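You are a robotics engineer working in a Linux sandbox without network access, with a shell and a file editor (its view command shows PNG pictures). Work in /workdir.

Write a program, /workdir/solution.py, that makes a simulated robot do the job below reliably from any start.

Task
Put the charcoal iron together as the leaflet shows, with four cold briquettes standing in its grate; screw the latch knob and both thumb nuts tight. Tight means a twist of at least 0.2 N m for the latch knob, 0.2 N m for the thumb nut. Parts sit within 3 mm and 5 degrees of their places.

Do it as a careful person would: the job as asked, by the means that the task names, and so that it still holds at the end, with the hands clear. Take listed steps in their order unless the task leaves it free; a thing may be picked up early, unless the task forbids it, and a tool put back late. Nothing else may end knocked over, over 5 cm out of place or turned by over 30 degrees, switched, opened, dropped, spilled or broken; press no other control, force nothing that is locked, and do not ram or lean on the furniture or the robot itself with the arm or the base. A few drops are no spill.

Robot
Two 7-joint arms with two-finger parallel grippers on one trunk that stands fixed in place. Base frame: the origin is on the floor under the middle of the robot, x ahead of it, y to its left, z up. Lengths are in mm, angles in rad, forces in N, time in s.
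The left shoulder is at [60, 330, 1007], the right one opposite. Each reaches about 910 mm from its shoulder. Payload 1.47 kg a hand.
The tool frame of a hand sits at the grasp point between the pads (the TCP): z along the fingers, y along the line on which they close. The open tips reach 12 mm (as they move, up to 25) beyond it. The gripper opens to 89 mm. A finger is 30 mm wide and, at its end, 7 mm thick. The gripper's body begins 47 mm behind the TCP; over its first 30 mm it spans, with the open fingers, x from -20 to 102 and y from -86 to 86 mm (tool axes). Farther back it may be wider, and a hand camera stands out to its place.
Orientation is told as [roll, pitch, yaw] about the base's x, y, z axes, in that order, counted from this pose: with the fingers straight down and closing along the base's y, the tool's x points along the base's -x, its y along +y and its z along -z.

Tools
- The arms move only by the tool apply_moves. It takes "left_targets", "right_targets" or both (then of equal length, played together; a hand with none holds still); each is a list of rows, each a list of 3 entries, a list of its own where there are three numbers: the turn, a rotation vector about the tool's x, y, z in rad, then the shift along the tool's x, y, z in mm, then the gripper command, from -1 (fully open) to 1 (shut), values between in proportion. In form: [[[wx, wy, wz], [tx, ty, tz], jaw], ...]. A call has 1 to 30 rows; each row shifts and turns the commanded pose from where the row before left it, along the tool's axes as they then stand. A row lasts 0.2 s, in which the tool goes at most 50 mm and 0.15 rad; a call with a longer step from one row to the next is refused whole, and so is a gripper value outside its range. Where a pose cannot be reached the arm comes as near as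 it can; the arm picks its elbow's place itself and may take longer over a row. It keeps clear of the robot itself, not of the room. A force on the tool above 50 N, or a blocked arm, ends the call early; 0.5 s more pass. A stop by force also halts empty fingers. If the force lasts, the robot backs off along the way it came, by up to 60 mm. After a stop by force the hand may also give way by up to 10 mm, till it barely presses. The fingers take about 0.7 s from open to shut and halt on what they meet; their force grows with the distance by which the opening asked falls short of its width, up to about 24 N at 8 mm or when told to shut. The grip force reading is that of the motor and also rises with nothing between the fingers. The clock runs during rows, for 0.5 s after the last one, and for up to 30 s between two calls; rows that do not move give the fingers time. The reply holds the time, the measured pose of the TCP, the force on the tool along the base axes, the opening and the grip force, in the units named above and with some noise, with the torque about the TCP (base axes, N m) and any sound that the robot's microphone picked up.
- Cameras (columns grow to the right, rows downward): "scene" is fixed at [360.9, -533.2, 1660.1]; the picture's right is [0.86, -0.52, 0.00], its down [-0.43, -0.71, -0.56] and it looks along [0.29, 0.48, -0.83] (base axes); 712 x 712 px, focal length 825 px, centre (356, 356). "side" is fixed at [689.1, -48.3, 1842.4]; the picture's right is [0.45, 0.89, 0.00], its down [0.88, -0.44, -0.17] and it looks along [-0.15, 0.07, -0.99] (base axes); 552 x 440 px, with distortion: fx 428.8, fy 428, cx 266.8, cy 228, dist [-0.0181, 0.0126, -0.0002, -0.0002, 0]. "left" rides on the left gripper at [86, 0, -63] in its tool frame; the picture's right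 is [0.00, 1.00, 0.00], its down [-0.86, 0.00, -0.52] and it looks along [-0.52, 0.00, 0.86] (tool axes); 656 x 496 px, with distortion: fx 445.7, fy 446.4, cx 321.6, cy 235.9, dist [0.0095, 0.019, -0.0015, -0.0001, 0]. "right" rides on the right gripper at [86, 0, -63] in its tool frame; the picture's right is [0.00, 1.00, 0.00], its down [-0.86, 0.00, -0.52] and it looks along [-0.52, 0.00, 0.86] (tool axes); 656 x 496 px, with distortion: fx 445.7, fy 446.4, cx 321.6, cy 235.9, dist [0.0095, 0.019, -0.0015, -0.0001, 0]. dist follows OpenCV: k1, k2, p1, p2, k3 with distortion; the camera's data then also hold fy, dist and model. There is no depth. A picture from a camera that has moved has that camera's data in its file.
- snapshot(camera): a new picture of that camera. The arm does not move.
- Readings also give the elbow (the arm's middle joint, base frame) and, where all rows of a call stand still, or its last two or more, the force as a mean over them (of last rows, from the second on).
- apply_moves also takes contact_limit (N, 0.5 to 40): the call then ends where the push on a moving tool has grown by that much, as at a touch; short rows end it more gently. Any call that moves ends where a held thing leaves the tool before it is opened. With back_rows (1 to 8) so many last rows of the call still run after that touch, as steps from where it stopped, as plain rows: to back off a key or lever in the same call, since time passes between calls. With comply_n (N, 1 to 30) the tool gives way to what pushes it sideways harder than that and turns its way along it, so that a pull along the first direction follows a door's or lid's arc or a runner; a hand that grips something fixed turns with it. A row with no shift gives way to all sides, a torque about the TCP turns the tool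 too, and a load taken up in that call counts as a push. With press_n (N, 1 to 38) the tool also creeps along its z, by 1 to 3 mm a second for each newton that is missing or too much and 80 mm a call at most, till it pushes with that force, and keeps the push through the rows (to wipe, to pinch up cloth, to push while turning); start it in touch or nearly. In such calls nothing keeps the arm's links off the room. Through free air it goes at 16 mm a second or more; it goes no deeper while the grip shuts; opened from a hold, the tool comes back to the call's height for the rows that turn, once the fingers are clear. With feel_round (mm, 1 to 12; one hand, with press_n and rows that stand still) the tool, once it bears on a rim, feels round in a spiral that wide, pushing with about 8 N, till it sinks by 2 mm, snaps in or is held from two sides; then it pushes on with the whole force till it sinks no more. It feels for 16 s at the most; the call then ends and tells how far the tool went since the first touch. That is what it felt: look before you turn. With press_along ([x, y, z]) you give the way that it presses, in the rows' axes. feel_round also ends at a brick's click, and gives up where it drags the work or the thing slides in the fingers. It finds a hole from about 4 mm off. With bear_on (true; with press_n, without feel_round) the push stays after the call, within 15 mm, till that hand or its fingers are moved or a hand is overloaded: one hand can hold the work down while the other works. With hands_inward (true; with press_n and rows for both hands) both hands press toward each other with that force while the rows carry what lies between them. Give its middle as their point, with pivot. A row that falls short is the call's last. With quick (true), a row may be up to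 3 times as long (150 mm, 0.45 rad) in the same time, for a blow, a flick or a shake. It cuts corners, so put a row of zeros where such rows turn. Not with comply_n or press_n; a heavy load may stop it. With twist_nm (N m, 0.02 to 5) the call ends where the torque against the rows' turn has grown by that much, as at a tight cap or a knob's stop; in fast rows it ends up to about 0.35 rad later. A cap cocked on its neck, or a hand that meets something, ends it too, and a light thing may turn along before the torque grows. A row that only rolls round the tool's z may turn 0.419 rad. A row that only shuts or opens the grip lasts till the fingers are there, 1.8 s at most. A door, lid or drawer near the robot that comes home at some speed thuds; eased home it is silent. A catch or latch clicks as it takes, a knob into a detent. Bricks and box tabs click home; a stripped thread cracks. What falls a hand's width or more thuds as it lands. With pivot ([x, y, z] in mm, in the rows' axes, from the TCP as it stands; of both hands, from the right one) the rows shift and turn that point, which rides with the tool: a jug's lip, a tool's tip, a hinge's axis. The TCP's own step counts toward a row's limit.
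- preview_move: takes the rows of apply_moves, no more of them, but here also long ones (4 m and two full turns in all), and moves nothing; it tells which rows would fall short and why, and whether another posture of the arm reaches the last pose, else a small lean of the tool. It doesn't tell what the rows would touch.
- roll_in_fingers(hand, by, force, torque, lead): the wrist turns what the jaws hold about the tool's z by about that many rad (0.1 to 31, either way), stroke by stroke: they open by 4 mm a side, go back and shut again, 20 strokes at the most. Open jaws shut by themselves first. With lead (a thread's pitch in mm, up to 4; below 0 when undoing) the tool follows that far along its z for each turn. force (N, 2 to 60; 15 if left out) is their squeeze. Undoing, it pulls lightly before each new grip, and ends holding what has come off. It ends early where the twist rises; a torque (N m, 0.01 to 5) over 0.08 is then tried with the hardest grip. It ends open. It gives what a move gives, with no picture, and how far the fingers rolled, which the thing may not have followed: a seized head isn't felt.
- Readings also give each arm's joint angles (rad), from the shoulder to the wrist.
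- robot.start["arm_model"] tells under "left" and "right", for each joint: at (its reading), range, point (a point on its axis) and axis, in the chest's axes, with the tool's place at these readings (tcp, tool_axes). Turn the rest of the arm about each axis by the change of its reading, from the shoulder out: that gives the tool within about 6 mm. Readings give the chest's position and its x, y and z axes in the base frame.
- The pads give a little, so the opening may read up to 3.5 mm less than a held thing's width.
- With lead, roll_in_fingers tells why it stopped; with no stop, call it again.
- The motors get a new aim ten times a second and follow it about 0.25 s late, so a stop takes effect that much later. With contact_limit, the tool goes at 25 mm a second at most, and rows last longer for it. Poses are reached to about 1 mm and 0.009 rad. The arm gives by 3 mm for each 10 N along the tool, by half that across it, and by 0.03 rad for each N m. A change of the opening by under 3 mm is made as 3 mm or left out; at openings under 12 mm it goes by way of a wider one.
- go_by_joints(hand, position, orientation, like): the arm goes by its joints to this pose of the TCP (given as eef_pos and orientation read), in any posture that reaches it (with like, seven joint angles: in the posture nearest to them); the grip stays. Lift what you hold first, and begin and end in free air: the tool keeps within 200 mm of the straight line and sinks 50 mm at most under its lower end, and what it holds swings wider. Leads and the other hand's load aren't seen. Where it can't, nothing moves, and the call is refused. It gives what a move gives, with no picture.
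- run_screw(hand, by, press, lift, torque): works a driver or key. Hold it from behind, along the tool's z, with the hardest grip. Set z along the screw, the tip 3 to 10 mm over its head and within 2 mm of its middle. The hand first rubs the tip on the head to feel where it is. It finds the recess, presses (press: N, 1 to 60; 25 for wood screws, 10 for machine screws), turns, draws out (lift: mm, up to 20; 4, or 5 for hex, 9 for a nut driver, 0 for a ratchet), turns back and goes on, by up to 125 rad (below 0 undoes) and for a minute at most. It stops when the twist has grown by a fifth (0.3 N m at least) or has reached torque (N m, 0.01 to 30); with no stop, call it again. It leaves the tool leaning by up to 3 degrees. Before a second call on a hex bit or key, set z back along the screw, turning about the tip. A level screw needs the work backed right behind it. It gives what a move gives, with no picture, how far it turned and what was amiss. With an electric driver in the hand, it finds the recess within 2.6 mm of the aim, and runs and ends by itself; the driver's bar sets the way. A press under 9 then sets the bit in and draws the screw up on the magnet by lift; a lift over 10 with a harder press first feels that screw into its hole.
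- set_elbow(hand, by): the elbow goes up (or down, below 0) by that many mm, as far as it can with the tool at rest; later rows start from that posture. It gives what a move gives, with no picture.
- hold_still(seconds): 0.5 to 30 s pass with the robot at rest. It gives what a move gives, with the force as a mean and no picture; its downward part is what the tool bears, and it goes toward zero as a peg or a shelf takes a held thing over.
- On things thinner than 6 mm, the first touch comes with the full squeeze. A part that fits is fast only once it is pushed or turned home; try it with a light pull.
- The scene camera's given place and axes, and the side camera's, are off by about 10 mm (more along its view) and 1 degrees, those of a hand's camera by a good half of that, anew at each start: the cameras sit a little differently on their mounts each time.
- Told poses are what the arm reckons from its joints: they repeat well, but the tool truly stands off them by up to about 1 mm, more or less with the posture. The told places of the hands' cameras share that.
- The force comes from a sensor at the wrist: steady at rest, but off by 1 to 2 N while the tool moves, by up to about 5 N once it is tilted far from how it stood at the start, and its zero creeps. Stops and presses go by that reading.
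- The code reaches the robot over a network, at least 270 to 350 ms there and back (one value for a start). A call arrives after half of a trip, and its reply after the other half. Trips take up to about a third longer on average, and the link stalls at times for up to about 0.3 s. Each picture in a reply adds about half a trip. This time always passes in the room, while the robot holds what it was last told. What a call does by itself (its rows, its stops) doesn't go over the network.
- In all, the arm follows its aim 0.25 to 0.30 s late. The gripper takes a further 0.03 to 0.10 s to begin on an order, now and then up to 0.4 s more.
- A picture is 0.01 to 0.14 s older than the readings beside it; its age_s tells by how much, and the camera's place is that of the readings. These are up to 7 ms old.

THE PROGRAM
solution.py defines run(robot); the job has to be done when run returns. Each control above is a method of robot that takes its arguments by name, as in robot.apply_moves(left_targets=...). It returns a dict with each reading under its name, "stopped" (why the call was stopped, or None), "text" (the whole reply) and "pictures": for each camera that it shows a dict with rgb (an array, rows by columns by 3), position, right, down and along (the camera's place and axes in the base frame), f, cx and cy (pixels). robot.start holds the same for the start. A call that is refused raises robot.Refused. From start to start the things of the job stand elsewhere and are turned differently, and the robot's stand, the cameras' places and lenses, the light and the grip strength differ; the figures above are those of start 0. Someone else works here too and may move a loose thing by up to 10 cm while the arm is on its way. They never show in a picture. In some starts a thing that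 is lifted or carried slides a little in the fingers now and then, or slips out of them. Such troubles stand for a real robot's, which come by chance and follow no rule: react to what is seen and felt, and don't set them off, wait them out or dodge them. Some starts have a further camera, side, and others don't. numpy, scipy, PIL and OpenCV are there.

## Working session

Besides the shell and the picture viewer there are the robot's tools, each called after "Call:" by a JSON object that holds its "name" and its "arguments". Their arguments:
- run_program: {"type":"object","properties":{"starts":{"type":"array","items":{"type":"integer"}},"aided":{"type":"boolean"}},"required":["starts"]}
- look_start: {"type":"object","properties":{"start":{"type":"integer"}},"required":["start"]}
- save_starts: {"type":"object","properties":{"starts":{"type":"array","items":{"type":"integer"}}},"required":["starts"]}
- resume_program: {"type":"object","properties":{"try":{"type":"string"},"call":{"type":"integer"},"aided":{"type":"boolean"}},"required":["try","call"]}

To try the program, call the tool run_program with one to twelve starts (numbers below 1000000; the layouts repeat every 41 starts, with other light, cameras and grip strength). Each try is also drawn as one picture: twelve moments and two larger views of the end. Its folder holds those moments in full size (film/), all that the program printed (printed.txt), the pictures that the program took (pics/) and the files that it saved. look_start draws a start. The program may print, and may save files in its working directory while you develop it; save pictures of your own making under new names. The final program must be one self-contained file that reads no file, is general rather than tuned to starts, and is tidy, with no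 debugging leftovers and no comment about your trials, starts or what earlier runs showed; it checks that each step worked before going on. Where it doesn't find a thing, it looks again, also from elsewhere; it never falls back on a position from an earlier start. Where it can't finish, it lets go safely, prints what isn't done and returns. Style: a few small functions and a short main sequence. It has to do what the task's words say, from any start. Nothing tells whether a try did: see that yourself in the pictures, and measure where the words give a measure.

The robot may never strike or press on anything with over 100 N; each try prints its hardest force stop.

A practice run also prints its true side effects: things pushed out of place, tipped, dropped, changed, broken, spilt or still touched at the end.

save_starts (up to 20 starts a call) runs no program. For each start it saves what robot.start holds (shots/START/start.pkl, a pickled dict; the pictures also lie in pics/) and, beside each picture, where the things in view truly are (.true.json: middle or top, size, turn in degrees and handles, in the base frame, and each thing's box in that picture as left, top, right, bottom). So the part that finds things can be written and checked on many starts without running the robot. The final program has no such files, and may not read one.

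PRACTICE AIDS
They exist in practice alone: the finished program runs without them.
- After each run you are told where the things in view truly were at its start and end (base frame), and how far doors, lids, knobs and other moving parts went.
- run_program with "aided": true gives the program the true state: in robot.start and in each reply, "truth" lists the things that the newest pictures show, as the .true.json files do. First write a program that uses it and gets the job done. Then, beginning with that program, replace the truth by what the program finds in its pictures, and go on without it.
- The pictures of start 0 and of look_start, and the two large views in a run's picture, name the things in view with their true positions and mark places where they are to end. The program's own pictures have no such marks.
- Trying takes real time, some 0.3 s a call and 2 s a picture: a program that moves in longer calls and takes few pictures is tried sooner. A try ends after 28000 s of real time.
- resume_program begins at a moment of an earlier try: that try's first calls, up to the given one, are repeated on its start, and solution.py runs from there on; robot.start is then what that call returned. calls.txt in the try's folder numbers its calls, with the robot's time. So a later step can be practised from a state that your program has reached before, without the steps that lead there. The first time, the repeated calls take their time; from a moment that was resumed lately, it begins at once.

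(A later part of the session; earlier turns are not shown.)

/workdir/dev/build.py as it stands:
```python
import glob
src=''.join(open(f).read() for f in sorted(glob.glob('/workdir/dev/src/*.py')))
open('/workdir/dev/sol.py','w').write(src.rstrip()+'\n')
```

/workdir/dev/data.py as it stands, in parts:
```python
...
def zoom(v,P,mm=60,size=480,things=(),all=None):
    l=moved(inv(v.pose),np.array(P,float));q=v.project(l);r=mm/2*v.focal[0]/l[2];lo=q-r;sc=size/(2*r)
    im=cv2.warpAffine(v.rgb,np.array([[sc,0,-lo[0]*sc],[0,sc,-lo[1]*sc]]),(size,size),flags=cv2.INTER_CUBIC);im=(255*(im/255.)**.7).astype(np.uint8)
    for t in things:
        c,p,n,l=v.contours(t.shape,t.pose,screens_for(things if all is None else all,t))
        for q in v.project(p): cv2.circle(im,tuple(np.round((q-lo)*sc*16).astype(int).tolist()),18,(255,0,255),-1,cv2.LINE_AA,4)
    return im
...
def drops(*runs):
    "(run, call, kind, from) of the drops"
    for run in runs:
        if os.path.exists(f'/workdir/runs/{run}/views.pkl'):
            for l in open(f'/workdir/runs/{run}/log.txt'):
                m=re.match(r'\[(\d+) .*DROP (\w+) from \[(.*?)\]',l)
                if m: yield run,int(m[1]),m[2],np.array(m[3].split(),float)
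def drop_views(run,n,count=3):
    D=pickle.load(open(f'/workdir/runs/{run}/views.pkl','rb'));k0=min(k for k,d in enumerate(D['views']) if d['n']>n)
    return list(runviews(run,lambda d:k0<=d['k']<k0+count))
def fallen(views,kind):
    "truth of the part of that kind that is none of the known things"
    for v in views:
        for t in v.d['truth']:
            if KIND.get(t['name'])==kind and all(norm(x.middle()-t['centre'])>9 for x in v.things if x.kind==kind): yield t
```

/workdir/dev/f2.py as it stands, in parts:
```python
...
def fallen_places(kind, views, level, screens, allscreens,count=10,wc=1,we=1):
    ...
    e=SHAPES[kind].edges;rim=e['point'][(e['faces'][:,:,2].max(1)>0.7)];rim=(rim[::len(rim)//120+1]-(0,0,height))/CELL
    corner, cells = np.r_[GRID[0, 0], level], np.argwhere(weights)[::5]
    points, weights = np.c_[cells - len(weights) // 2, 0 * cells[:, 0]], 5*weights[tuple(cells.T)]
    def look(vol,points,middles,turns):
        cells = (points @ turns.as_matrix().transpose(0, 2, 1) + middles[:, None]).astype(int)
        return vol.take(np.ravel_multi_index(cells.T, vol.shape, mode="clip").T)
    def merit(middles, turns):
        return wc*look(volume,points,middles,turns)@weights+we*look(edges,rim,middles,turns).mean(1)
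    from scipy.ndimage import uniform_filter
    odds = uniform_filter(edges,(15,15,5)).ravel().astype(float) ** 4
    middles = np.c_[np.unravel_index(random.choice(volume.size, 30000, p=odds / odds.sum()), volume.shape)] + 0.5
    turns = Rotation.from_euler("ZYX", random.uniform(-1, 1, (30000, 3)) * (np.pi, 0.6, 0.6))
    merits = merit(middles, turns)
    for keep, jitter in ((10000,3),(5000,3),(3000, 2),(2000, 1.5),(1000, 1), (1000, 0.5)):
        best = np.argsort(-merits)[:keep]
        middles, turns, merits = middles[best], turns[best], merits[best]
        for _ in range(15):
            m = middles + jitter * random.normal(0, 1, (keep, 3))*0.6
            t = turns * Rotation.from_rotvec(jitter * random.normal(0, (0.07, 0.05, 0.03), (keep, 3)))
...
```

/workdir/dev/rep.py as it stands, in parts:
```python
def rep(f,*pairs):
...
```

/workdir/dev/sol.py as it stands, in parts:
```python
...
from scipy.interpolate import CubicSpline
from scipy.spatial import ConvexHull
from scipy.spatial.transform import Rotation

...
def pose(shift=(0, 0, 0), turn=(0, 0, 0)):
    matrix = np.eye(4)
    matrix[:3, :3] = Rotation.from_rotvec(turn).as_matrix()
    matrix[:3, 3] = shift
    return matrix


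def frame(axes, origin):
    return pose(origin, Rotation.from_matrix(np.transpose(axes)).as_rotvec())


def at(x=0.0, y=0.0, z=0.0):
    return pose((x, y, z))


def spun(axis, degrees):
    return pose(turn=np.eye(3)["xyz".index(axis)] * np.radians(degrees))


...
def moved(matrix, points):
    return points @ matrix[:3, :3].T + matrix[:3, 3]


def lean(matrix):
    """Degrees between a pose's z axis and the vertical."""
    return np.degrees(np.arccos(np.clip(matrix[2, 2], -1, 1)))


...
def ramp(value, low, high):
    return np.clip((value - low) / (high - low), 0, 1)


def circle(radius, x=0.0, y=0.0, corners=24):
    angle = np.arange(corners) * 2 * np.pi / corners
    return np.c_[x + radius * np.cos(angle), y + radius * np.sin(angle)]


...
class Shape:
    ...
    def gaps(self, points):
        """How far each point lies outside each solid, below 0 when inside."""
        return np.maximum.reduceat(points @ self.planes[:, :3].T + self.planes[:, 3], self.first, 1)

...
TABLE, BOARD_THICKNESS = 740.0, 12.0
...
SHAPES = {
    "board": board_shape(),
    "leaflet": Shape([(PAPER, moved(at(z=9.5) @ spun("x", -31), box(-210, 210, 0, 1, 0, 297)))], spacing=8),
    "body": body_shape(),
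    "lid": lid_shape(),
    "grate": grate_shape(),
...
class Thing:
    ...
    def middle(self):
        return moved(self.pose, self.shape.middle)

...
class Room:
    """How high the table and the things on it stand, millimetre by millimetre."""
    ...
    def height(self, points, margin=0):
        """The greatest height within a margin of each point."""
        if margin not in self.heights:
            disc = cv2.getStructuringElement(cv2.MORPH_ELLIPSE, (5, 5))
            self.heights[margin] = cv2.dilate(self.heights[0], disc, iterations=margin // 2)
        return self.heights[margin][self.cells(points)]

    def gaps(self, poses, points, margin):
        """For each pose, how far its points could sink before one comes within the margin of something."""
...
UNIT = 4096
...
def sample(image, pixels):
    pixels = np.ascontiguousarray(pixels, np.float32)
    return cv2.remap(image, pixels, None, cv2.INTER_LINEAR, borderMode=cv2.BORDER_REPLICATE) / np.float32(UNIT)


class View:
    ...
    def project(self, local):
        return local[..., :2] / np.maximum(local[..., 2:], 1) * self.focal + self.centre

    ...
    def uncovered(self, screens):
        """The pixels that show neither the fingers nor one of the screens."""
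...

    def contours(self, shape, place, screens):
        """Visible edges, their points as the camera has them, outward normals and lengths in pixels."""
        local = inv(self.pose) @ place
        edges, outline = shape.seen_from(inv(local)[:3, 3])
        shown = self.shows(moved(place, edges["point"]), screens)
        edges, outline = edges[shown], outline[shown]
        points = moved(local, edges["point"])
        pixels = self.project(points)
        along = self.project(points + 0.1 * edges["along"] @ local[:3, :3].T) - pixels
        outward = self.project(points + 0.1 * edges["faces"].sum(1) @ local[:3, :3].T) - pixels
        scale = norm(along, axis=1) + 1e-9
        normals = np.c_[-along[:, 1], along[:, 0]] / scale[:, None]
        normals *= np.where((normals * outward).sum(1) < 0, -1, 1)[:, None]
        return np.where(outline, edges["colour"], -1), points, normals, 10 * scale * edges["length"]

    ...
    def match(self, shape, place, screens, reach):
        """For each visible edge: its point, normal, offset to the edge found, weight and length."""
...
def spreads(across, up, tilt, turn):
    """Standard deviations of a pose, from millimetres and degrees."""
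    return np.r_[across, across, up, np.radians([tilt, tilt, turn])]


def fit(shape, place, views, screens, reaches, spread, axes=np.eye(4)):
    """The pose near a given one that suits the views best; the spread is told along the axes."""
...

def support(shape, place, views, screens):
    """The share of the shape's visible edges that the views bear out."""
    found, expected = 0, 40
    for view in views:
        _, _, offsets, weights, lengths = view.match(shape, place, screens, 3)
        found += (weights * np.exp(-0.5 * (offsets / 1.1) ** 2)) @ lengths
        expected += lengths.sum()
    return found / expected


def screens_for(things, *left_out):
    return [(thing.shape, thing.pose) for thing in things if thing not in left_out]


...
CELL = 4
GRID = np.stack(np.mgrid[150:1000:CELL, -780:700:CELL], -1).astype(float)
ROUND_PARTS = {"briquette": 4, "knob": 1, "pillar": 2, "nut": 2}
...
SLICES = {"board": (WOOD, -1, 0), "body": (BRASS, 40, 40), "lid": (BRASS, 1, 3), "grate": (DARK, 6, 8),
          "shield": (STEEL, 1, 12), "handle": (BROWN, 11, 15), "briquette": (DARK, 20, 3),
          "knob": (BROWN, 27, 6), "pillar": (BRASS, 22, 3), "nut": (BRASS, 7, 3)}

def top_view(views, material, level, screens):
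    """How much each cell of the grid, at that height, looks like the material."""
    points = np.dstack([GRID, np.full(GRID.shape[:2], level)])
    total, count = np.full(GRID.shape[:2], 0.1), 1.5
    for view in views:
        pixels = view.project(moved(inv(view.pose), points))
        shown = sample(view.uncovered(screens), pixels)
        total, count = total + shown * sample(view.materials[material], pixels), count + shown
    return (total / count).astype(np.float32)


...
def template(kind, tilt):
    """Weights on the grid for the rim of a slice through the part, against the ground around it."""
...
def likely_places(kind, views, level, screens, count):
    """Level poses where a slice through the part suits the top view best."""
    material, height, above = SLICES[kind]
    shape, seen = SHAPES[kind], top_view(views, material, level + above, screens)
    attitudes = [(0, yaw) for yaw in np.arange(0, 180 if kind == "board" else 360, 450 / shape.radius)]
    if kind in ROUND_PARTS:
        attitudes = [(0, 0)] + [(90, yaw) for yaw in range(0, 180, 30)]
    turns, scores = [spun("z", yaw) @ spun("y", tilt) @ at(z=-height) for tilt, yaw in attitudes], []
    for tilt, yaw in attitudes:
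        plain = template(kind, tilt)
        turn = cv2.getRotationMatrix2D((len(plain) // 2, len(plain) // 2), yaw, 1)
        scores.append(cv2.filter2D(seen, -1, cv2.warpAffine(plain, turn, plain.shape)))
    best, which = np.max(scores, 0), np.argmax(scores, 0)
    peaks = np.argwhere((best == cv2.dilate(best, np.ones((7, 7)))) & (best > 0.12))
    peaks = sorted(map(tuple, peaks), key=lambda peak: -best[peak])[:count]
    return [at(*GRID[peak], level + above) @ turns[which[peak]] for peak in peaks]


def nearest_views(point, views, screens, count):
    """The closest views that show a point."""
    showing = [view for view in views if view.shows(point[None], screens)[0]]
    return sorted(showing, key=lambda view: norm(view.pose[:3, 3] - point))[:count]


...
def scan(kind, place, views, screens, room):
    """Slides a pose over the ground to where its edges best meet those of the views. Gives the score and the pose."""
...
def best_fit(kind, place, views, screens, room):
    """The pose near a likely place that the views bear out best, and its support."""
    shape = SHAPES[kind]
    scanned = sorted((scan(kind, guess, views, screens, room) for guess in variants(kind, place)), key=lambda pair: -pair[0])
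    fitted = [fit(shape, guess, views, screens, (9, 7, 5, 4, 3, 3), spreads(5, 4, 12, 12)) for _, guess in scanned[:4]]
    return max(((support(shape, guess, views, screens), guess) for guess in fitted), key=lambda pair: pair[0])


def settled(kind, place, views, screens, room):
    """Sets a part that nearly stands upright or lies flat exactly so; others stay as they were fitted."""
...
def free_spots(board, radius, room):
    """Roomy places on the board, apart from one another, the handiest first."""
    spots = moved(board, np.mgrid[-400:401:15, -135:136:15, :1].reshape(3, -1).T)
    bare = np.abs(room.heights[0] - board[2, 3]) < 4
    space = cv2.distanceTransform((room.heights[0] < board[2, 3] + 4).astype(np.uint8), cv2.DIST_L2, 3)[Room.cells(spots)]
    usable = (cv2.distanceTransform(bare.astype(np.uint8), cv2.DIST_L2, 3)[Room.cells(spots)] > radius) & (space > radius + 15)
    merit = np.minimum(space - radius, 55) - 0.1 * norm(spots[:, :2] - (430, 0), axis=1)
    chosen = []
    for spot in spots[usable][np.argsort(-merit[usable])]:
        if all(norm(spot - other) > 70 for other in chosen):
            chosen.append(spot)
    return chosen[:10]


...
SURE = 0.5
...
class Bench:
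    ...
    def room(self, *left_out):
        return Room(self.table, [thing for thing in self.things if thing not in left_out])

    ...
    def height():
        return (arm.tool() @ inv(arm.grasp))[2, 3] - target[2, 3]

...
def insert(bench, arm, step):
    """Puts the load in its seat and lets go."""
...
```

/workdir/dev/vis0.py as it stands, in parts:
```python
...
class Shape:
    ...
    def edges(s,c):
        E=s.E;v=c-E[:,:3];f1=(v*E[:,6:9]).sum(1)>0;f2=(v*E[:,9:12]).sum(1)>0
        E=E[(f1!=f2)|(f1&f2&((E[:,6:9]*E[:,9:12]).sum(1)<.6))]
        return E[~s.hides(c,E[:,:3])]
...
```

```bash
cd /workdir/dev; cat > f3.py <<'EOF'
"prototype: filter for false long parts"
from f2 import *
def balanced(shape,place,views,screens):
    found,expected=np.zeros(2),np.full(2,20.)
    for view in views:
        points,normals,offsets,weights,lengths=view.match(shape,place,screens,3)
        if not len(points): continue
        local=inv(view.pose)@place
        d=view.project(points+local[:3,0])-view.project(points);d/=norm(d,axis=1,keepdims=True)
        c=(d*normals).sum(1)**2;w=np.c_[c,1-c]*lengths[:,None]
        found+=(weights*np.exp(-.5*(offsets/1.1)**2))@w;expected+=w.sum(0)
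    return found/expected
if __name__=='__main__':
  out={}
  for run,n,kind,p in drops(*sorted(os.path.basename(x) for x in glob.glob('/workdir/runs/029_*'))):
    if kind not in sys.argv[1:]: continue
    V=drop_views(run,n);th=V[0].things;T=next(fallen(V,kind),None);t0=time.time();table=th[0].pose[2,3]-12
    P=fallen_places(kind,V,table,[],screens_for(th),10,1,1);t1=time.time();room=Room(table,th)
    print(run,n,kind,T and (T['centre'],T['tilt'],T['yaw']),f'{t1-t0:.1f}s');sh=SHAPES[kind];sc=screens_for(th);o=[]
    for m,x in P:
        y=fit(sh,x,V,sc,(20,16,12,9,7,5,4,3,3),spreads(15,15,20,15));q=support(sh,y,V,sc);b=balanced(sh,y,V,sc)
        pts=moved(y,sh.edges['point']);g=pts[:,2]-room.height(pts)
        if q>.33: print(f"      {m:.2f} q{q:.2f} bal{b} err{norm(moved(y,sh.middle)-T['centre']):.0f} gap min{g.min():.1f} p10 {np.percentile(g,10):.1f} lean{lean(y):.0f}")
EOF
(python3 f3.py shield > /tmp/f3a.txt 2>&1 &) ; python3 f3.py grate lid handle > /tmp/f3b.txt 2>&1; sleep 5; cat /tmp/f3a.txt /tmp/f3b.txt
```

```text
029_start48 1313 shield ([467.0, -237.0, 759.0], 13, -80.0) 5.6s
      1.22 q0.84 bal[0.84 0.84] err1 gap min-0.1 p10 0.0 lean12
      0.88 q0.84 bal[0.84 0.84] err1 gap min0.0 p10 0.1 lean12
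      0.86 q0.50 bal[0.15 0.6 ] err18 gap min-4.8 p10 -0.1 lean12
      0.83 q0.75 bal[0.56 0.81] err1 gap min-1.1 p10 -0.0 lean12
      0.77 q0.51 bal[0.12 0.64] err11 gap min-0.5 p10 0.1 lean13
      0.71 q0.45 bal[0.06 0.57] err26 gap min-5.3 p10 -0.4 lean12
      0.68 q0.50 bal[0.02 0.69] err193 gap min-3.2 p10 -0.4 lean11
      0.68 q0.37 bal[0.02 0.45] err174 gap min-1.2 p10 9.1 lean85
029_start56 1643 shield ([648.0, 35.0, 753.0], 0, 77.0) 5.4s
      0.72 q0.56 bal[0.08 0.68] err298 gap min-45.1 p10 -3.3 lean14
      0.64 q0.73 bal[0.78 0.7 ] err1 gap min-21.6 p10 -0.4 lean1
      0.60 q0.62 bal[0.16 0.73] err277 gap min-45.3 p10 -11.5 lean13
      0.55 q0.58 bal[0.07 0.7 ] err292 gap min-45.2 p10 -3.2 lean14
      0.55 q0.48 bal[0.01 0.65] err278 gap min-3.5 p10 -2.7 lean13
029_start69 1228 shield ([650.0, -62.0, 835.0], 160, -3.0) 6.1s
      0.78 q0.64 bal[0.7  0.62] err0 gap min-77.0 p10 3.5 lean19
      0.63 q0.73 bal[0.04 0.79] err247 gap min-14.4 p10 -5.6 lean13
      0.60 q0.51 bal[0.01 0.69] err249 gap min-7.9 p10 -2.8 lean13
      0.60 q0.70 bal[0.14 0.79] err245 gap min-10.6 p10 -4.1 lean13
      0.58 q0.40 bal[0.04 0.41] err196 gap min-25.9 p10 -15.2 lean46
029_start46 111 grate ([594.0, 175.0, 793.0], 23, -121.0) 7.2s
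      1.05 q0.64 bal[0.6  0.66] err1 gap min-40.2 p10 7.0 lean22
      0.85 q0.46 bal[0.34 0.53] err2 gap min-37.8 p10 7.1 lean23
029_start48 109 grate ([340.0, 56.0, 787.0], 0, -96.0) 6.8s
      1.07 q0.60 bal[0.57 0.61] err1 gap min7.3 p10 14.7 lean0
029_start48 531 lid ([364.0, -210.0, 801.0], 0, -97.0) 5.7s
      1.16 q0.61 bal[0.55 0.64] err1 gap min-0.6 p10 1.6 lean0
      0.91 q0.51 bal[0.39 0.55] err5 gap min-11.6 p10 -1.2 lean6
029_start53 108 grate ([474.0, 99.0, 815.0], 28, -77.0) 4.7s
      1.04 q0.60 bal[0.55 0.64] err1 gap min1.7 p10 10.2 lean28
029_start56 113 grate ([440.0, 83.0, 784.0], 9, -75.0) 4.6s
      0.95 q0.62 bal[0.64 0.6 ] err1 gap min3.2 p10 10.3 lean8
      0.75 q0.54 bal[0.56 0.53] err2 gap min5.6 p10 12.4 lean8
029_start56 1485 lid ([478.0, -184.0, 801.0], 0, -92.0) 5.7s
      1.12 q0.57 bal[0.54 0.59] err1 gap min-0.8 p10 1.6 lean0
029_start59 111 grate ([518.0, 15.0, 829.0], 29, -85.0) 4.8s
      0.93 q0.63 bal[0.63 0.62] err1 gap min-6.1 p10 14.9 lean29
      0.80 q0.33 bal[0.36 0.31] err13 gap min-18.2 p10 -2.2 lean36
029_start61 111 grate ([539.0, 91.0, 775.0], 0, -178.0) 5.0s
      1.07 q0.65 bal[0.6  0.69] err2 gap min-37.7 p10 2.8 lean0
      0.83 q0.43 bal[0.45 0.42] err6 gap min-39.8 p10 5.0 lean4
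029_start61 1315 lid ([441.0, -343.0, 801.0], 0, -89.0) 5.5s
      1.19 q0.60 bal[0.53 0.64] err0 gap min-0.8 p10 1.3 lean0
      0.87 q0.53 bal[0.41 0.58] err3 gap min-2.7 p10 1.9 lean2
      0.80 q0.59 bal[0.51 0.63] err1 gap min-1.0 p10 1.6 lean0
029_start69 106 grate ([588.0, 225.0, 775.0], 0, -47.0) 4.6s
      0.99 q0.68 bal[0.65 0.69] err1 gap min-36.8 p10 3.1 lean0
      0.80 q0.66 bal[0.64 0.68] err2 gap min-36.1 p10 3.4 lean1
029_start69 1079 lid ([536.0, -138.0, 801.0], 0, -44.0) 5.8s
      1.13 q0.60 bal[0.58 0.61] err1 gap min-3.7 p10 2.6 lean0
      0.83 q0.59 bal[0.57 0.6 ] err0 gap min-5.5 p10 2.4 lean1
029_start70 110 grate ([569.0, 100.0, 812.0], 26, -88.0) 4.7s
      0.91 q0.58 bal[0.52 0.63] err2 gap min-37.6 p10 9.9 lean26
```

```bash
cd /workdir/dev; cat > /tmp/e1.py <<'EOF'
import sys; sys.path.insert(0,'/workdir/dev')
from rep import rep
rep(3,'''    def contours(self, shape, place, screens):
''','''    def strange_edges(self, screens):
        """How near each pixel is to an edge that belongs to none of the screens."""
        slopes = [cv2.Sobel(self.contrast, cv2.CV_32F, *order) / UNIT for order in ((1, 0), (0, 1))]
        edges = ramp(norm(slopes, axis=(0, 3)), 0.08, 0.4)
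        for shape, place in screens:
            for pixel in self.project(self.contours(shape, place, screens)[1]):
                cv2.circle(edges, pixel.astype(int), 4, 0, -1)
        return UNIT * cv2.GaussianBlur(cv2.dilate(edges, np.ones((3, 3))), (0, 0), 2)

    def contours(self, shape, place, screens):
''','''def support(shape, place, views, screens):
    """The share of the shape's visible edges that the views bear out."""
    found, expected = 0, 40
    for view in views:
        _, _, offsets, weights, lengths = view.match(shape, place, screens, 3)
        found += (weights * np.exp(-0.5 * (offsets / 1.1) ** 2)) @ lengths
        expected += lengths.sum()
    return found / expected
''','''def support(shape, place, views, screens, strictly=False):
    """The share of the shape's visible edges that the views bear out; strictly, that of its ends has to keep up."""
    found, expected = np.zeros(2), np.array([40.0, 20.0])
    for view in views:
        points, normals, offsets, weights, lengths = view.match(shape, place, screens, 3)
        lengthwise = view.project(points + place[:3, 0] @ view.pose[:3, :3]) - view.project(points)
        lengths = np.c_[lengths, lengths * (lengthwise * normals).sum(1) ** 2 / (lengthwise ** 2).sum(1)]
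        found += (weights * np.exp(-0.5 * (offsets / 1.1) ** 2)) @ lengths
        expected += lengths.sum(0)
    whole, ends = found / expected
    return min(whole, 1.3 * ends) if strictly else whole
''')
rep(4,'''def top_view(views, material, level, screens):
    """How much each cell of the grid, at that height, looks like the material."""
    points = np.dstack([GRID, np.full(GRID.shape[:2], level)])
    total, count = np.full(GRID.shape[:2], 0.1), 1.5
    for view in views:
        pixels = view.project(moved(inv(view.pose), points))
        shown = sample(view.uncovered(screens), pixels)
        total, count = total + shown * sample(view.materials[material], pixels), count + shown
    return (total / count).astype(np.float32)
''','''def top_view(views, images, level, screens):
    """For each cell of the grid at that height, the mean of what the views' images hold there."""
    points = np.dstack([GRID, np.full(GRID.shape[:2], level)])
    total, count = np.full(GRID.shape[:2], 0.1), 1.5
    for view, image in zip(views, images):
        pixels = view.project(moved(inv(view.pose), points))
        shown = sample(view.uncovered(screens), pixels)
        total, count = total + shown * sample(image, pixels), count + shown
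    return (total / count).astype(np.float32)
''','''    shape, seen = SHAPES[kind], top_view(views, material, level + above, screens)
''','''    shape, seen = SHAPES[kind], top_view(views, [view.materials[material] for view in views], level + above, screens)
''','''def nearest_views(point,''','''def climb(merit, places, random):
    """Improves many poses by chance steps, dropping the worse ones as it goes. Gives the rest, best first."""
    merits = merit(places)
    for keep, stride in ((10000, 3), (5000, 3), (3000, 2), (2000, 1.5), (1000, 1), (1000, 0.5)):
        best = np.argsort(-merits)[:keep]
        places, merits = places[best], merits[best]
        for _ in range(15):
            tried = places @ poses(random.normal(0, 2.4 * stride, (keep, 3)), stride * random.normal(0, (0.07, 0.05, 0.03), (keep, 3)))
            gained = merit(tried)
            places[gained > merits], merits = tried[gained > merits], np.maximum(merits, gained)
    return places[np.argsort(-merits)]


def leaning_places(kind, views, table, screens):
    """Poses at any height and slant where a long part's colour and upper edges suit the views best."""
    (material, height, _), weights, edges = SLICES[kind], template(kind, 0), SHAPES[kind].edges
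    colours, outlines = (np.dstack([top_view(views, images, table + CELL * k, []) * (k > 0) for k in range(45)])
                         for images in ([view.materials[material] for view in views], [view.strange_edges(screens) for view in views]))
    cells, rim = np.argwhere(weights)[::5], edges["point"][edges["faces"][..., 2].max(1) > 0.7] - (0, 0, height)
    spots, corner = CELL * np.c_[cells - len(weights) // 2, 0 * cells[:, 0]], np.r_[GRID[0, 0], table]

    def look_up(volume, points, places):
        indices = (points @ places[:, :3, :3].transpose(0, 2, 1) + places[:, None, :3, 3] - corner) / CELL + 0.5
        return volume.take(np.ravel_multi_index(indices.astype(int).T, volume.shape, mode="clip").T)

    def merit(places):
        return 5 * look_up(colours, spots, places) @ weights[tuple(cells.T)] + look_up(outlines, rim[::len(rim) // 120 + 1], places).mean(1)

    random, odds = np.random.default_rng(0), uniform_filter(outlines, (15, 15, 5)).ravel().astype(float) ** 4
    middles = np.c_[np.unravel_index(random.choice(odds.size, 30000, p=odds / odds.sum()), outlines.shape)]
    turns = Rotation.from_euler("ZYX", random.uniform(-1, 1, (30000, 3)) * (np.pi, 0.6, 0.6)).as_rotvec()
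    found = climb(merit, poses(corner + CELL * middles, turns), random) @ at(z=-height)
    return [found[k] for k in apart(found[:, :3, 3], 20)[:6]]


def nearest_views(point,''')
rep(1,'''def frame(axes, origin):
''','''def poses(shifts, turns):
    matrices = np.tile(np.eye(4), (len(shifts), 1, 1))
    matrices[:, :3, :3], matrices[:, :3, 3] = Rotation.from_rotvec(turns).as_matrix(), shifts
    return matrices


def frame(axes, origin):
''','''def circle(radius,''','''def apart(points, distance):
    """The indices of the points that are left if each one ousts the later ones near it."""
    kept = []
    for k, point in enumerate(points):
        if all(norm(point - points[other]) > distance for other in kept):
            kept.append(k)
    return kept


def circle(radius,''','''from scipy.spatial import ConvexHull
''','''from scipy.ndimage import uniform_filter
from scipy.spatial import ConvexHull
''')
rep(6,'''    chosen = []
    for spot in spots[usable][np.argsort(-merit[usable])]:
        if all(norm(spot - other) > 70 for other in chosen):
            chosen.append(spot)
    return chosen[:10]
''','''    spots = spots[usable][np.argsort(-merit[usable])]
    return [spots[k] for k in apart(spots, 70)[:10]]
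''')
EOF
python3 /tmp/e1.py; cat rep.py; cat > f4.py <<'EOF'
from data import *
import time
for run,n,kind,p in drops(*sorted(os.path.basename(x) for x in glob.glob('/workdir/runs/029_*'))):
    if kind not in sys.argv[1:]: continue
    V=drop_views(run,n);th=V[0].things;T=next(fallen(V,kind),None);t0=time.time();table=th[0].pose[2,3]-12;sh=SHAPES[kind];sc=screens_for(th)
    P=leaning_places(kind,V,table,sc);t1=time.time();o=[]
    for x in P:
        y=fit(sh,x,V,sc,(20,16,12,9,7,5,4,3,3),spreads(15,15,20,15))
        o.append(f"q{support(sh,y,V,sc,True):.2f}/{norm(moved(y,sh.middle)-T['centre']):.0f}")
    print(run,n,kind,T and (T['centre'],T['tilt'],T['yaw']),f'{t1-t0:.1f}s',*o)
EOF
(python3 f4.py shield lid > /tmp/f3a.txt 2>&1 &) ; python3 f4.py grate handle > /tmp/f3b.txt 2>&1; sleep 5; cat /tmp/f3a.txt /tmp/f3b.txt
```

```text
def rep(f,*pairs):
    f='/workdir/dev/src/'+[x for x in sorted(__import__('os').listdir('/workdir/dev/src')) if x.startswith(str(f))][0]
    s=open(f).read()
    for a,b in zip(pairs[::2],pairs[1::2]):
        assert s.count(a)==1,(s.count(a),a)
        s=s.replace(a,b)
    open(f,'w').write(s)
    exec(open('/workdir/dev/build.py').read())
029_start48 531 lid ([364.0, -210.0, 801.0], 0, -97.0) 8.4s q0.61/1 q0.47/6 q0.20/20 q0.18/37 q0.20/17 q0.21/61
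029_start48 1313 shield ([467.0, -237.0, 759.0], 13, -80.0) 6.4s q0.84/1 q0.20/18 q0.84/1 q0.03/16 q0.18/46 q0.06/25
029_start56 1485 lid ([478.0, -184.0, 801.0], 0, -92.0) 9.4s q0.57/1 q0.28/14 q0.09/34 q0.12/60 q0.14/67 q0.09/29
029_start56 1643 shield ([648.0, 35.0, 753.0], 0, 77.0) 6.5s q0.02/302 q0.02/315 q0.09/294 q0.15/16 q0.73/1 q0.22/273
029_start61 1315 lid ([441.0, -343.0, 801.0], 0, -89.0) 10.0s q0.60/0 q0.40/5 q0.08/31 q0.14/68 q0.22/25 q0.24/20
029_start69 1079 lid ([536.0, -138.0, 801.0], 0, -44.0) 9.1s q0.61/1 q0.60/1 q0.26/32 q0.20/75 q0.14/59 q0.17/22
029_start69 1228 shield ([650.0, -62.0, 835.0], 160, -3.0) 6.2s q0.64/0 q0.02/248 q0.23/268 q0.04/248 q0.18/29 q0.14/221
029_start46 111 grate ([594.0, 175.0, 793.0], 23, -121.0) 8.0s q0.64/1 q0.20/14 q0.17/28 q0.64/1 q0.18/40 q0.17/51
029_start48 109 grate ([340.0, 56.0, 787.0], 0, -96.0) 7.9s q0.60/1 q0.23/24 q0.25/15 q0.18/8 q0.20/18 q0.22/22
029_start53 108 grate ([474.0, 99.0, 815.0], 28, -77.0) 7.8s q0.60/1 q0.23/13 q0.19/17 q0.15/27 q0.17/43 q0.16/23
029_start56 113 grate ([440.0, 83.0, 784.0], 9, -75.0) 7.9s q0.62/1 q0.62/1 q0.62/1 q0.17/39 q0.15/51 q0.14/17
029_start59 111 grate ([518.0, 15.0, 829.0], 29, -85.0) 7.6s q0.63/1 q0.33/16 q0.32/39 q0.28/17 q0.14/67 q0.16/16
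029_start61 111 grate ([539.0, 91.0, 775.0], 0, -178.0) 8.0s q0.65/2 q0.64/2 q0.19/28 q0.19/38 q0.19/64 q0.17/36
029_start69 106 grate ([588.0, 225.0, 775.0], 0, -47.0) 9.5s q0.68/1 q0.68/1 q0.14/39 q0.15/27 q0.19/36 q0.19/27
029_start70 110 grate ([569.0, 100.0, 812.0], 26, -88.0) 5.9s q0.58/2 q0.13/18 q0.11/194 q0.16/15 q0.11/43 q0.12/39
```

```bash
cd /workdir/dev; cat > /tmp/e2.py <<'EOF'
import sys; sys.path.insert(0,'/workdir/dev')
from rep import rep
rep(4,'''    return [found[k] for k in apart(found[:, :3, 3], 20)[:6]]
''','''    return found[apart(found[:, :3, 3], 20)[:10]]
''','''def variants(kind, place):
''','''def odd_places(kind, views, others, room):
    """Where a part may have come to lie by a fall: a round one in or on the iron, a long one leaning on anything."""
    shape, screens = SHAPES[kind], screens_for(others)
    if kind in ROUND_PARTS:
        return [body.pose @ at(x, y, room.height(moved(body.pose, np.array([x, y, 0]))) - body.pose[2, 3])
                for body in others if body.kind == "body" for x in range(-105, 106, 35) for y in (-35, 0, 35)]
    return [fit(shape, place, nearest_views(place[:3, 3], views, [], 5), screens, (20, 16, 12, 9, 7, 5), spreads(15, 15, 20, 15))
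            for place in leaning_places(kind, views, room.table, screens)]


def variants(kind, place):
''','''    return max(((support(shape, guess, views, screens), guess) for guess in fitted), key=lambda pair: pair[0])
''','''    return max(((support(shape, guess, views, screens, kind not in ROUND_PARTS), guess) for guess in fitted), key=lambda pair: pair[0])
''','''def candidates(kind, count, views, others, room, hunches=()):
    """Up to so many places apart from one another that look like the part, as (support, pose), best first."""
    shape, screens = SHAPES[kind], screens_for(others)
    level = room.table + BOARD_THICKNESS
    covering = screens_for(thing for thing in others if thing.kind != "board")
    rated, apart = [], []
    for place in [*hunches, *likely_places(kind, views, level, covering, 2 * count + 3)]:
        near = nearest_views(moved(place, shape.middle) + (0, 0, 10), views, screens, 5)
        if len(near) > 1:
            quality, place = best_fit(kind, place, near, screens, room)
            rated.append((quality, settled(kind, place, near, screens, room)))
    for quality, place in sorted(rated, key=lambda pair: -pair[0]):
        if all(norm(moved(place, shape.middle) - moved(other, shape.middle)) > 18 for _, other in apart):
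            apart.append((quality, place))
    return apart[:count]
''','''def sunk_in(points, screens):
    """The share of the points that lie well inside one of the screens."""
    return np.any([shape.gaps(moved(inv(place), points)).min(1) < -1.5 for shape, place in screens], 0).mean()


def rated_places(kind, places, views, screens, room):
    """The pose that each place leads to, as (support, pose), unless it is hidden or taken up by something else."""
    shape = SHAPES[kind]
    for place in places:
        near = nearest_views(moved(place, shape.middle) + (0, 0, 10), views, screens, 5)
        if len(near) > 1:
            quality, place = best_fit(kind, place, near, screens, room)
            place = settled(kind, place, near, screens, room)
            if kind not in ROUND_PARTS or sunk_in(moved(place, (shape.edges["point"] + shape.middle) / 2), screens) < 0.1:
                yield quality, place


def candidates(kind, count, views, others, room, hunches=()):
    """Up to so many places apart from one another that look like the part, as (support, pose), best first."""
    def best():
        rated.sort(key=lambda pair: -pair[0])
        return [rated[k] for k in apart([moved(place, SHAPES[kind].middle) for _, place in rated], 18)[:count]]

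    covering = screens_for(thing for thing in others if thing.kind != "board")
    places = [*hunches, *likely_places(kind, views, room.table + BOARD_THICKNESS, covering, 2 * count + 3)]
    rated = list(rated_places(kind, places, views, screens_for(others), room))
    if views and sum(quality > SURE for quality, _ in best()) < count:
        rated += rated_places(kind, odd_places(kind, views, others, room), views, screens_for(others), room)
    return best()
''','''CELL = 4
''','''CELL, SURE = 4, 0.5
''')
rep(7,'''SURE = 0.5
''','')
EOF
python3 /tmp/e2.py; cat > f5.py <<'EOF'
"all drops: candidates vs truth"
from data import *
import time
for run,n,kind,p in drops(*sorted(os.path.basename(x) for x in glob.glob('/workdir/runs/'+os.environ.get('R','029')+'_*'))):
    if kind not in sys.argv[1:]: continue
    V=drop_views(run,n);th=V[0].things;T=next(fallen(V,kind),None);t0=time.time();table=th[0].pose[2,3]-12;sh=SHAPES[kind];room=Room(table,th)
    C=candidates(kind,1,V,th,room);t1=time.time()
    print(run,n,kind,T and (T['centre'],T['tilt']),f'{t1-t0:.1f}s',*[f"q{q:.2f} {moved(y,sh.middle)} lean{lean(y):.0f} err {norm(moved(y,sh.middle)-T['centre']) if T else -1:.0f}" for q,y in C],flush=True)
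EOF
(timeout 570 python3 f5.py briquette > /tmp/f3a.txt 2>&1 &) ; timeout 570 python3 f5.py knob shield grate pillar nut handle lid > /tmp/f3b.txt 2>&1; cat /tmp/f3a.txt /tmp/f3b.txt
```

```text
029_start48 170 briquette ([564.0, 52.0, 772.0], 0) 2.1s q0.66 [563.79  52.68 772.3 ] lean0 err 1
029_start48 236 briquette ([522.0, 196.0, 772.0], 0) 1.5s q0.65 [522.21 196.49 772.17] lean0 err 1
029_start48 307 briquette ([425.0, 247.0, 766.0], 90) 2.4s q0.71 [425.24 248.26 765.9 ] lean90 err 1
029_start48 386 briquette ([646.0, -79.0, 754.0], 90) 1.9s q0.64 [645.82 -78.33 754.95] lean90 err 1
029_start56 175 briquette ([535.0, 113.0, 786.0], 90) 14.3s q0.52 [534.47 113.16 785.79] lean90 err 1
029_start56 601 briquette ([526.0, 111.0, 785.0], 90) 2.4s q0.77 [509.55 260.26 765.46] lean90 err 151
029_start56 1275 briquette ([522.0, 112.0, 785.0], 90) 3.2s q0.74 [452.02 291.42 765.45] lean90 err 194
029_start61 177 briquette ([657.0, 123.0, 772.0], 0) 11.0s q0.33 [509.66 -79.91 830.94] lean65 err 258
029_start61 838 briquette ([492.0, -22.0, 789.0], 77) 2.1s q0.65 [531.05  46.13 772.38] lean0 err 80
029_start61 998 briquette ([487.0, -19.0, 788.0], 80) 4.5s q0.38 [473.76  -5.92 823.46] lean76 err 40
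029_start69 169 briquette ([649.0, 86.0, 786.0], 90) 12.0s q0.33 [391.57 -41.23 760.95] lean56 err 288
029_start69 825 briquette ([703.0, 162.0, 772.0], 0) 2.7s q0.71 [702.63 162.27 771.77] lean0 err 1
029_start69 889 briquette ([696.0, 141.0, 772.0], 0) 2.3s q0.68 [695.49 141.15 771.77] lean0 err 1
029_start69 953 briquette ([619.0, -53.0, 790.0], 75) 14.3s q0.58 [619.33 -53.15 790.75] lean77 err 1
029_start46 111 grate ([594.0, 175.0, 793.0], 23) 17.5s q0.64 [593.37 175.91 793.81] lean22 err 1
029_start48 109 grate ([340.0, 56.0, 787.0], 0) 6.5s q0.59 [340.13  56.92 787.02] lean0 err 1
029_start48 531 lid ([364.0, -210.0, 801.0], 0) 8.6s q0.61 [ 364.05 -210.45  800.98] lean0 err 0
029_start48 632 knob ([478.0, -71.0, 838.0], 77) 11.6s q0.61 [478.85 -70.97 838.26] lean75 err 1
029_start48 1313 shield ([467.0, -237.0, 759.0], 13) 1.6s q0.84 [ 467.29 -236.53  758.74] lean12 err 1
029_start53 108 grate ([474.0, 99.0, 815.0], 28) 15.9s q0.60 [473.42  99.54 815.29] lean28 err 1
029_start56 113 grate ([440.0, 83.0, 784.0], 9) 6.7s q0.60 [439.95  83.56 784.46] lean8 err 1
029_start56 1485 lid ([478.0, -184.0, 801.0], 0) 9.4s q0.57 [ 478.2  -184.6   800.89] lean0 err 1
029_start56 1575 knob ([624.0, -124.0, 766.0], 90) 1.4s q0.71 [ 623.47 -123.95  765.52] lean90 err 1
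029_start56 1643 shield ([648.0, 35.0, 753.0], 0) 1.5s q0.70 [648.6   34.82 754.48] lean0 err 2
029_start59 111 grate ([518.0, 15.0, 829.0], 29) 17.4s q0.63 [517.83  13.9  829.2 ] lean29 err 1
029_start61 111 grate ([539.0, 91.0, 775.0], 0) 3.9s q0.65 [539.89  91.48 776.23] lean0 err 2
029_start61 1315 lid ([441.0, -343.0, 801.0], 0) 3.6s q0.60 [ 440.84 -343.31  801.8 ] lean0 err 1
029_start69 106 grate ([588.0, 225.0, 775.0], 0) 2.1s q0.68 [588.19 225.7  775.91] lean0 err 1
029_start69 1079 lid ([536.0, -138.0, 801.0], 0) 5.0s q0.61 [ 536.01 -138.71  800.58] lean0 err 1
029_start69 1164 knob ([709.0, -178.0, 765.0], 77) 1.0s q0.77 [ 708.5  -177.84  765.28] lean77 err 1
029_start69 1228 shield ([650.0, -62.0, 835.0], 160) 8.5s q0.70 [650.45 -61.94 834.87] lean19 err 0
029_start70 110 grate ([569.0, 100.0, 812.0], 26) 14.3s q0.58 [568.67 100.39 813.79] lean26 err 2
```

```bash
cd /workdir/dev; cat > f6.py <<'EOF'
from data import *
rows=[]
for c in sys.argv[1:]:
    run,n=c.split(':');run='029_start'+run if len(run)<5 else run;V=drop_views(run,int(n));th=V[0].things;kind=[k for r,m,k,p in drops(run) if m==int(n)][0]
    F={tuple(t['centre']):t for t in fallen(V,kind)};body=[t for t in th if t.kind=='body'][0]
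    print(c,[(t['centre'],t['tilt'],t['yaw'],moved(inv(body.pose),np.array(t['centre']))) for t in F.values()])
    T=min(F.values(),key=lambda t:norm(t['centre']-body.middle()))
    rows.append(np.hstack([zoom(v,T['centre'],160,400) for v in V]))
cv2.imwrite('/workdir/view/a.png',np.vstack(rows)[...,::-1])
EOF
python3 f6.py 61:177 61:998 69:169
```

```text
61:177 [([657.0, 123.0, 772.0], 0, 163.0, array([-221.78,  141.92,   19.38])), ([492.0, -22.0, 789.0], 77, 55.0, array([-76.99, -23.27,  36.35]))]
61:998 [([487.0, -19.0, 788.0], 80, 59.0, array([-79.99, -28.26,  35.34])), ([174.0, -18.0, 60.0], 90, -149.0, array([ -81.25, -341.02, -692.76]))]
69:169 [([649.0, 86.0, 786.0], 90, -38.0, array([-85.27,  33.89,  34.1 ]))]
```

View /workdir/view/a.png

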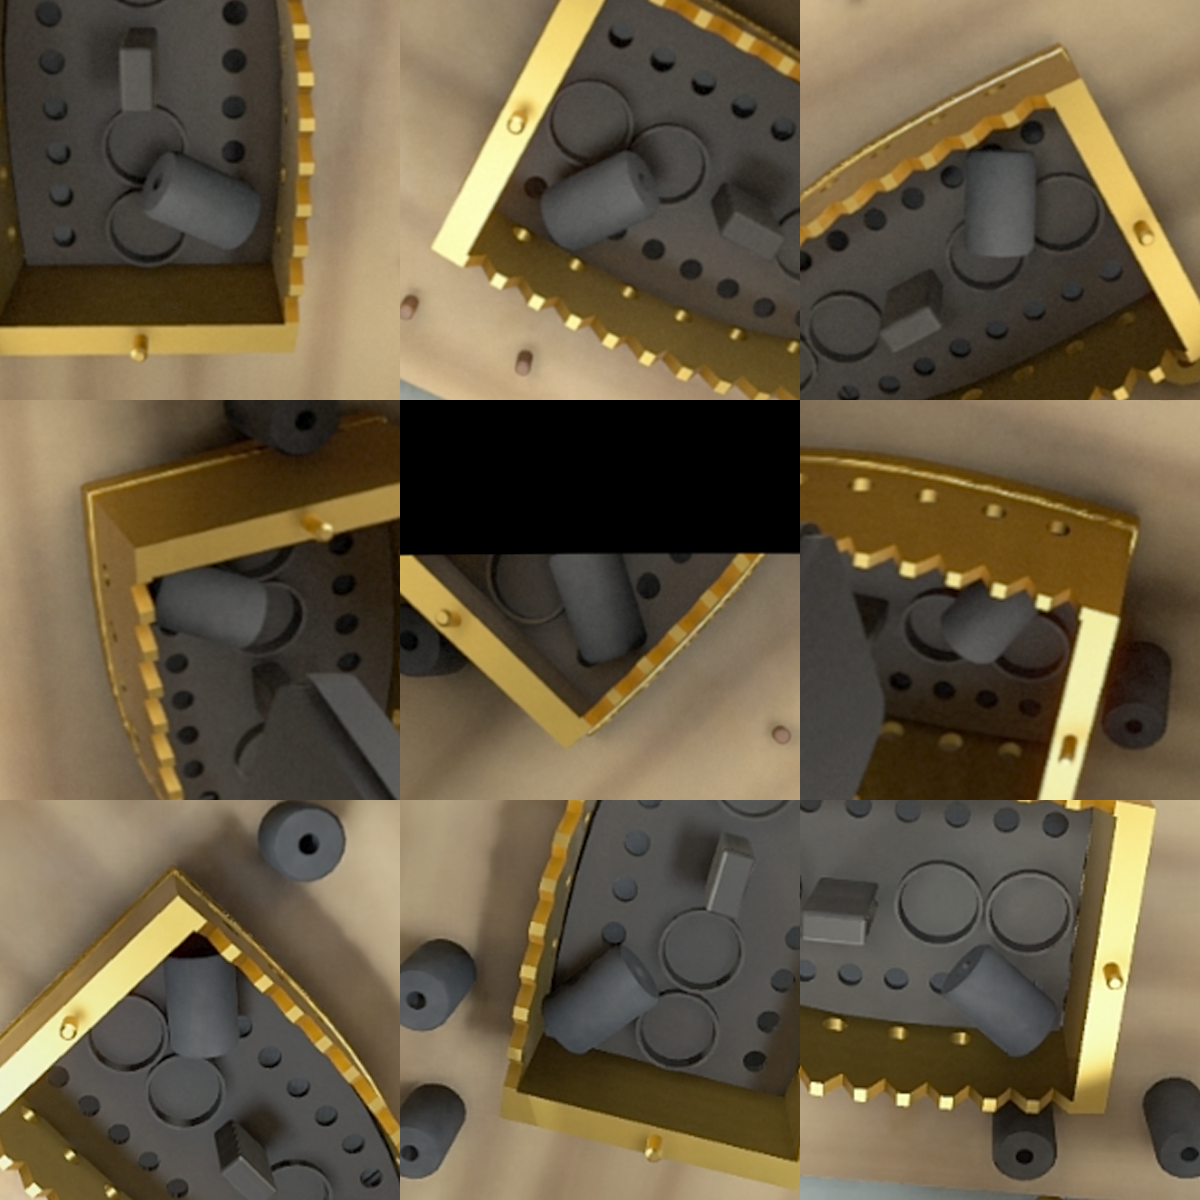

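```bash
cd /workdir/dev; cat > f7.py <<'EOF'
from data import *
for c in sys.argv[1:]:
    run,n=c.split(':');run='029_start'+run if len(run)<5 else run;V=drop_views(run,int(n));th=V[0].things;kind=[k for r,m,k,p in drops(run) if m==int(n)][0]
    F={tuple(t['centre']):t for t in fallen(V,kind)};body=[t for t in th if t.kind=='body'][0];sc=screens_for(th);sh=SHAPES[kind];room=Room(th[0].pose[2,3]-12,th)
    T=min(F.values(),key=lambda t:norm(t['centre']-body.middle()))
    R=[]
    for yaw in range(0,360,20):
        g=at(*T['centre'])@spun('z',yaw)@spun('y',T['tilt'])@at(*-sh.middle);g=fit(sh,g,V,sc,(9,7,5,4,3,3),spreads(2,2,12,12));R.append((support(sh,g,V,sc),yaw,g))
    q,yaw,g=max(R,key=lambda r:r[0]);print(c,'true q',round(q,2),yaw,moved(g,sh.middle)-T['centre'],lean(g),[round(support(sh,g,[v],sc),2) for v in V],'scan at true',scan(kind,g,V,sc,room)[0],moved(scan(kind,g,V,sc,room)[1],sh.middle)-T['centre'])
    for p in odd_places(kind,V,th,room):
        if norm(p[:2,3]-T['centre'][:2])<30:
            S=sorted((scan(kind,x,V,sc,room) for x in variants(kind,p)),key=lambda r:-r[0])
            print('   seed',p[:3,3]-T['centre'],[(round(float(s),2),round(norm(moved(x,sh.middle)-T['centre'])),round(lean(x))) for s,x in S[:8]],round(best_fit(kind,p,V,sc,room)[0],2))
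EOF
python3 f7.py 61:177 61:998 69:169 56:175 69:953
```

```text
61:177 true q 0.47 340 [-0.28  0.01  0.6 ] 77.75711869742008 [np.float64(0.43), np.float64(0.45), np.float64(0.39)] scan at true 0.22555092989261905 [-0.28  0.01  1.16]
   seed [-11.73  -7.   -16.32] [(0.24, 18, 90), (0.23, 18, 90), (0.23, 13, 90), (0.23, 11, 90), (0.22, 15, 60), (0.22, 16, 90), (0.21, 17, 60), (0.21, 29, 30)] 0.22
   seed [ 23.27  -6.95 -11.34] [(0.2, 32, 90), (0.19, 43, 90), (0.19, 8, 60), (0.19, 36, 90), (0.19, 30, 90), (0.19, 43, 90), (0.19, 32, 90), (0.19, 45, 90)] 0.24
61:998 true q 0.43 340 [0.06 0.17 1.02] 77.68373289915807 [np.float64(0.33), np.float64(0.46), np.float64(0.26)] scan at true 0.23654353001247172 [-3.94  2.17  2.16]
   seed [ -6.77  25.   -15.31] [(0.28, 39, 60), (0.22, 15, 90), (0.22, 56, 60), (0.22, 15, 90), (0.21, 29, 30), (0.2, 59, 30), (0.2, 42, 90), (0.2, 42, 90)] 0.3
   seed [ -6.73 -10.   -15.32] [(0.3, 35, 90), (0.29, 37, 90), (0.28, 43, 90), (0.27, 43, 90), (0.27, 41, 60), (0.26, 7, 90), (0.26, 7, 90), (0.25, 42, 90)] 0.29
   seed [ 28.27  -9.95 -10.34] [(0.27, 17, 30), (0.24, 14, 60), (0.24, 17, 90), (0.24, 17, 60), (0.24, 47, 60), (0.23, 14, 90), (0.23, 17, 90), (0.23, 14, 90)] 0.25
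69:169 true q 0.47 60 [ 0.44 -0.2   0.14] 89.53220543692093 [np.float64(0.33), np.float64(0.46), np.float64(0.46)] scan at true 0.2618832132328206 [-1.56  1.8   0.03]
   seed [  1.11  19.74 -13.99] [(0.26, 9, 60), (0.23, 10, 60), (0.22, 5, 90), (0.22, 7, 90), (0.21, 11, 30), (0.21, 30, 30), (0.21, 60, 30), (0.2, 33, 30)] 0.23
   seed [  1.09 -15.26 -14.05] [(0.3, 5, 90), (0.3, 3, 90), (0.29, 5, 90), (0.29, 9, 60), (0.28, 3, 90), (0.28, 1, 90), (0.27, 7, 60), (0.27, 9, 60)] 0.24
56:175 true q 0.52 100 [-0.52  0.25  0.09] 89.08221551390406 [np.float64(0.48), np.float64(0.49), np.float64(0.46)] scan at true 0.28582217603838733 [-0.52  0.25  0.04]
   seed [ -5.06   7.61 -14.18] [(0.28, 1, 90), (0.28, 2, 90), (0.24, 3, 90), (0.23, 5, 90), (0.23, 23, 60), (0.23, 32, 60), (0.22, 9, 60), (0.21, 8, 90)] 0.52
   seed [ -5.07 -27.39 -14.18] [(0.21, 42, 90), (0.2, 42, 60), (0.2, 42, 90), (0.2, 45, 60), (0.19, 38, 90), (0.19, 38, 90), (0.19, 45, 30), (0.19, 36, 0)] 0.21
69:953 true q 0.58 340 [ 0.4  -0.25  0.62] 75.88208314482439 [np.float64(0.57), np.float64(0.49), np.float64(0.5)] scan at true 0.3184892184242754 [-1.6  -0.25  4.72]
   seed [ -3.96  18.76 -13.24] [(0.35, 8, 60), (0.33, 2, 90), (0.33, 1, 90), (0.32, 1, 90), (0.32, 2, 90), (0.32, 4, 90), (0.32, 1, 90), (0.32, 4, 90)] 0.58
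   seed [ -3.98 -16.24 -18.31] [(0.32, 11, 90), (0.32, 11, 90), (0.31, 7, 90), (0.31, 7, 90), (0.29, 13, 90), (0.29, 3, 90), (0.29, 12, 90), (0.29, 1, 90)] 0.29
```

```bash
cd /workdir/dev; cat > f8.py <<'EOF'
from data import *
import time
for c in sys.argv[1:]:
    run,n=c.split(':');run='029_start'+run if len(run)<5 else run;V=drop_views(run,int(n));th=V[0].things;kind=[k for r,m,k,p in drops(run) if m==int(n)][0]
    F={tuple(t['centre']):t for t in fallen(V,kind)};body=[t for t in th if t.kind=='body'][0];sc=screens_for(th);sh=SHAPES[kind];room=Room(th[0].pose[2,3]-12,th)
    T=min(F.values(),key=lambda t:norm(t['centre']-body.middle()));print(c)
    for p in odd_places(kind,V,th,room):
        if norm(p[:2,3]-T['centre'][:2])<30:
            t0=time.time();S=sorted((scan(kind,x,V,sc,room) for x in variants(kind,p)),key=lambda r:-r[0]);t1=time.time()
            G=[fit(sh,x,V,sc,(9,7,5,4,3,3),spreads(5,4,12,12)) for _,x in S];Q=[support(sh,x,V,sc) for x in G]
            print('   seed',(p[:3,3]-T['centre'])[:2],f'{t1-t0:.2f} {time.time()-t1:.2f}',[(k,round(float(q),2),round(norm(moved(x,sh.middle)-T['centre']))) for k,(q,x) in enumerate(zip(Q,G)) if q>.3])
EOF
python3 f8.py 61:177 61:998 69:169 56:175 69:953
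```

```text
61:177
   seed [-11.73  -7.  ] 0.37 1.12 [(21, 0.3, 3), (24, 0.3, 3), (27, 0.47, 1), (31, 0.47, 1)]
   seed [23.27 -6.95] 0.31 1.12 []
61:998
   seed [-6.77 25.  ] 0.24 1.11 [(0, 0.3, 40)]
   seed [ -6.73 -10.  ] 0.27 1.12 [(15, 0.42, 3), (16, 0.42, 3)]
   seed [28.27 -9.95] 0.27 1.04 [(4, 0.33, 48), (20, 0.35, 47), (23, 0.31, 38)]
69:169
   seed [ 1.11 19.74] 0.30 1.26 [(10, 0.47, 1), (12, 0.48, 1), (13, 0.34, 6), (25, 0.3, 5)]
   seed [  1.09 -15.26] 0.34 1.31 [(5, 0.47, 0), (8, 0.47, 0), (10, 0.33, 5), (14, 0.37, 1), (15, 0.44, 0)]
56:175
   seed [-5.06  7.61] 0.31 1.19 [(0, 0.52, 1), (1, 0.52, 1), (2, 0.45, 1), (6, 0.4, 4)]
   seed [ -5.07 -27.39] 0.33 1.10 []
69:953
   seed [-3.96 18.76] 0.31 1.22 [(0, 0.33, 6), (1, 0.58, 1), (3, 0.51, 1), (4, 0.41, 2), (5, 0.3, 4), (7, 0.3, 4), (8, 0.58, 1)]
   seed [ -3.98 -16.24] 0.30 1.07 [(5, 0.3, 3), (7, 0.55, 1), (8, 0.43, 2), (13, 0.58, 1), (14, 0.58, 1)]
```

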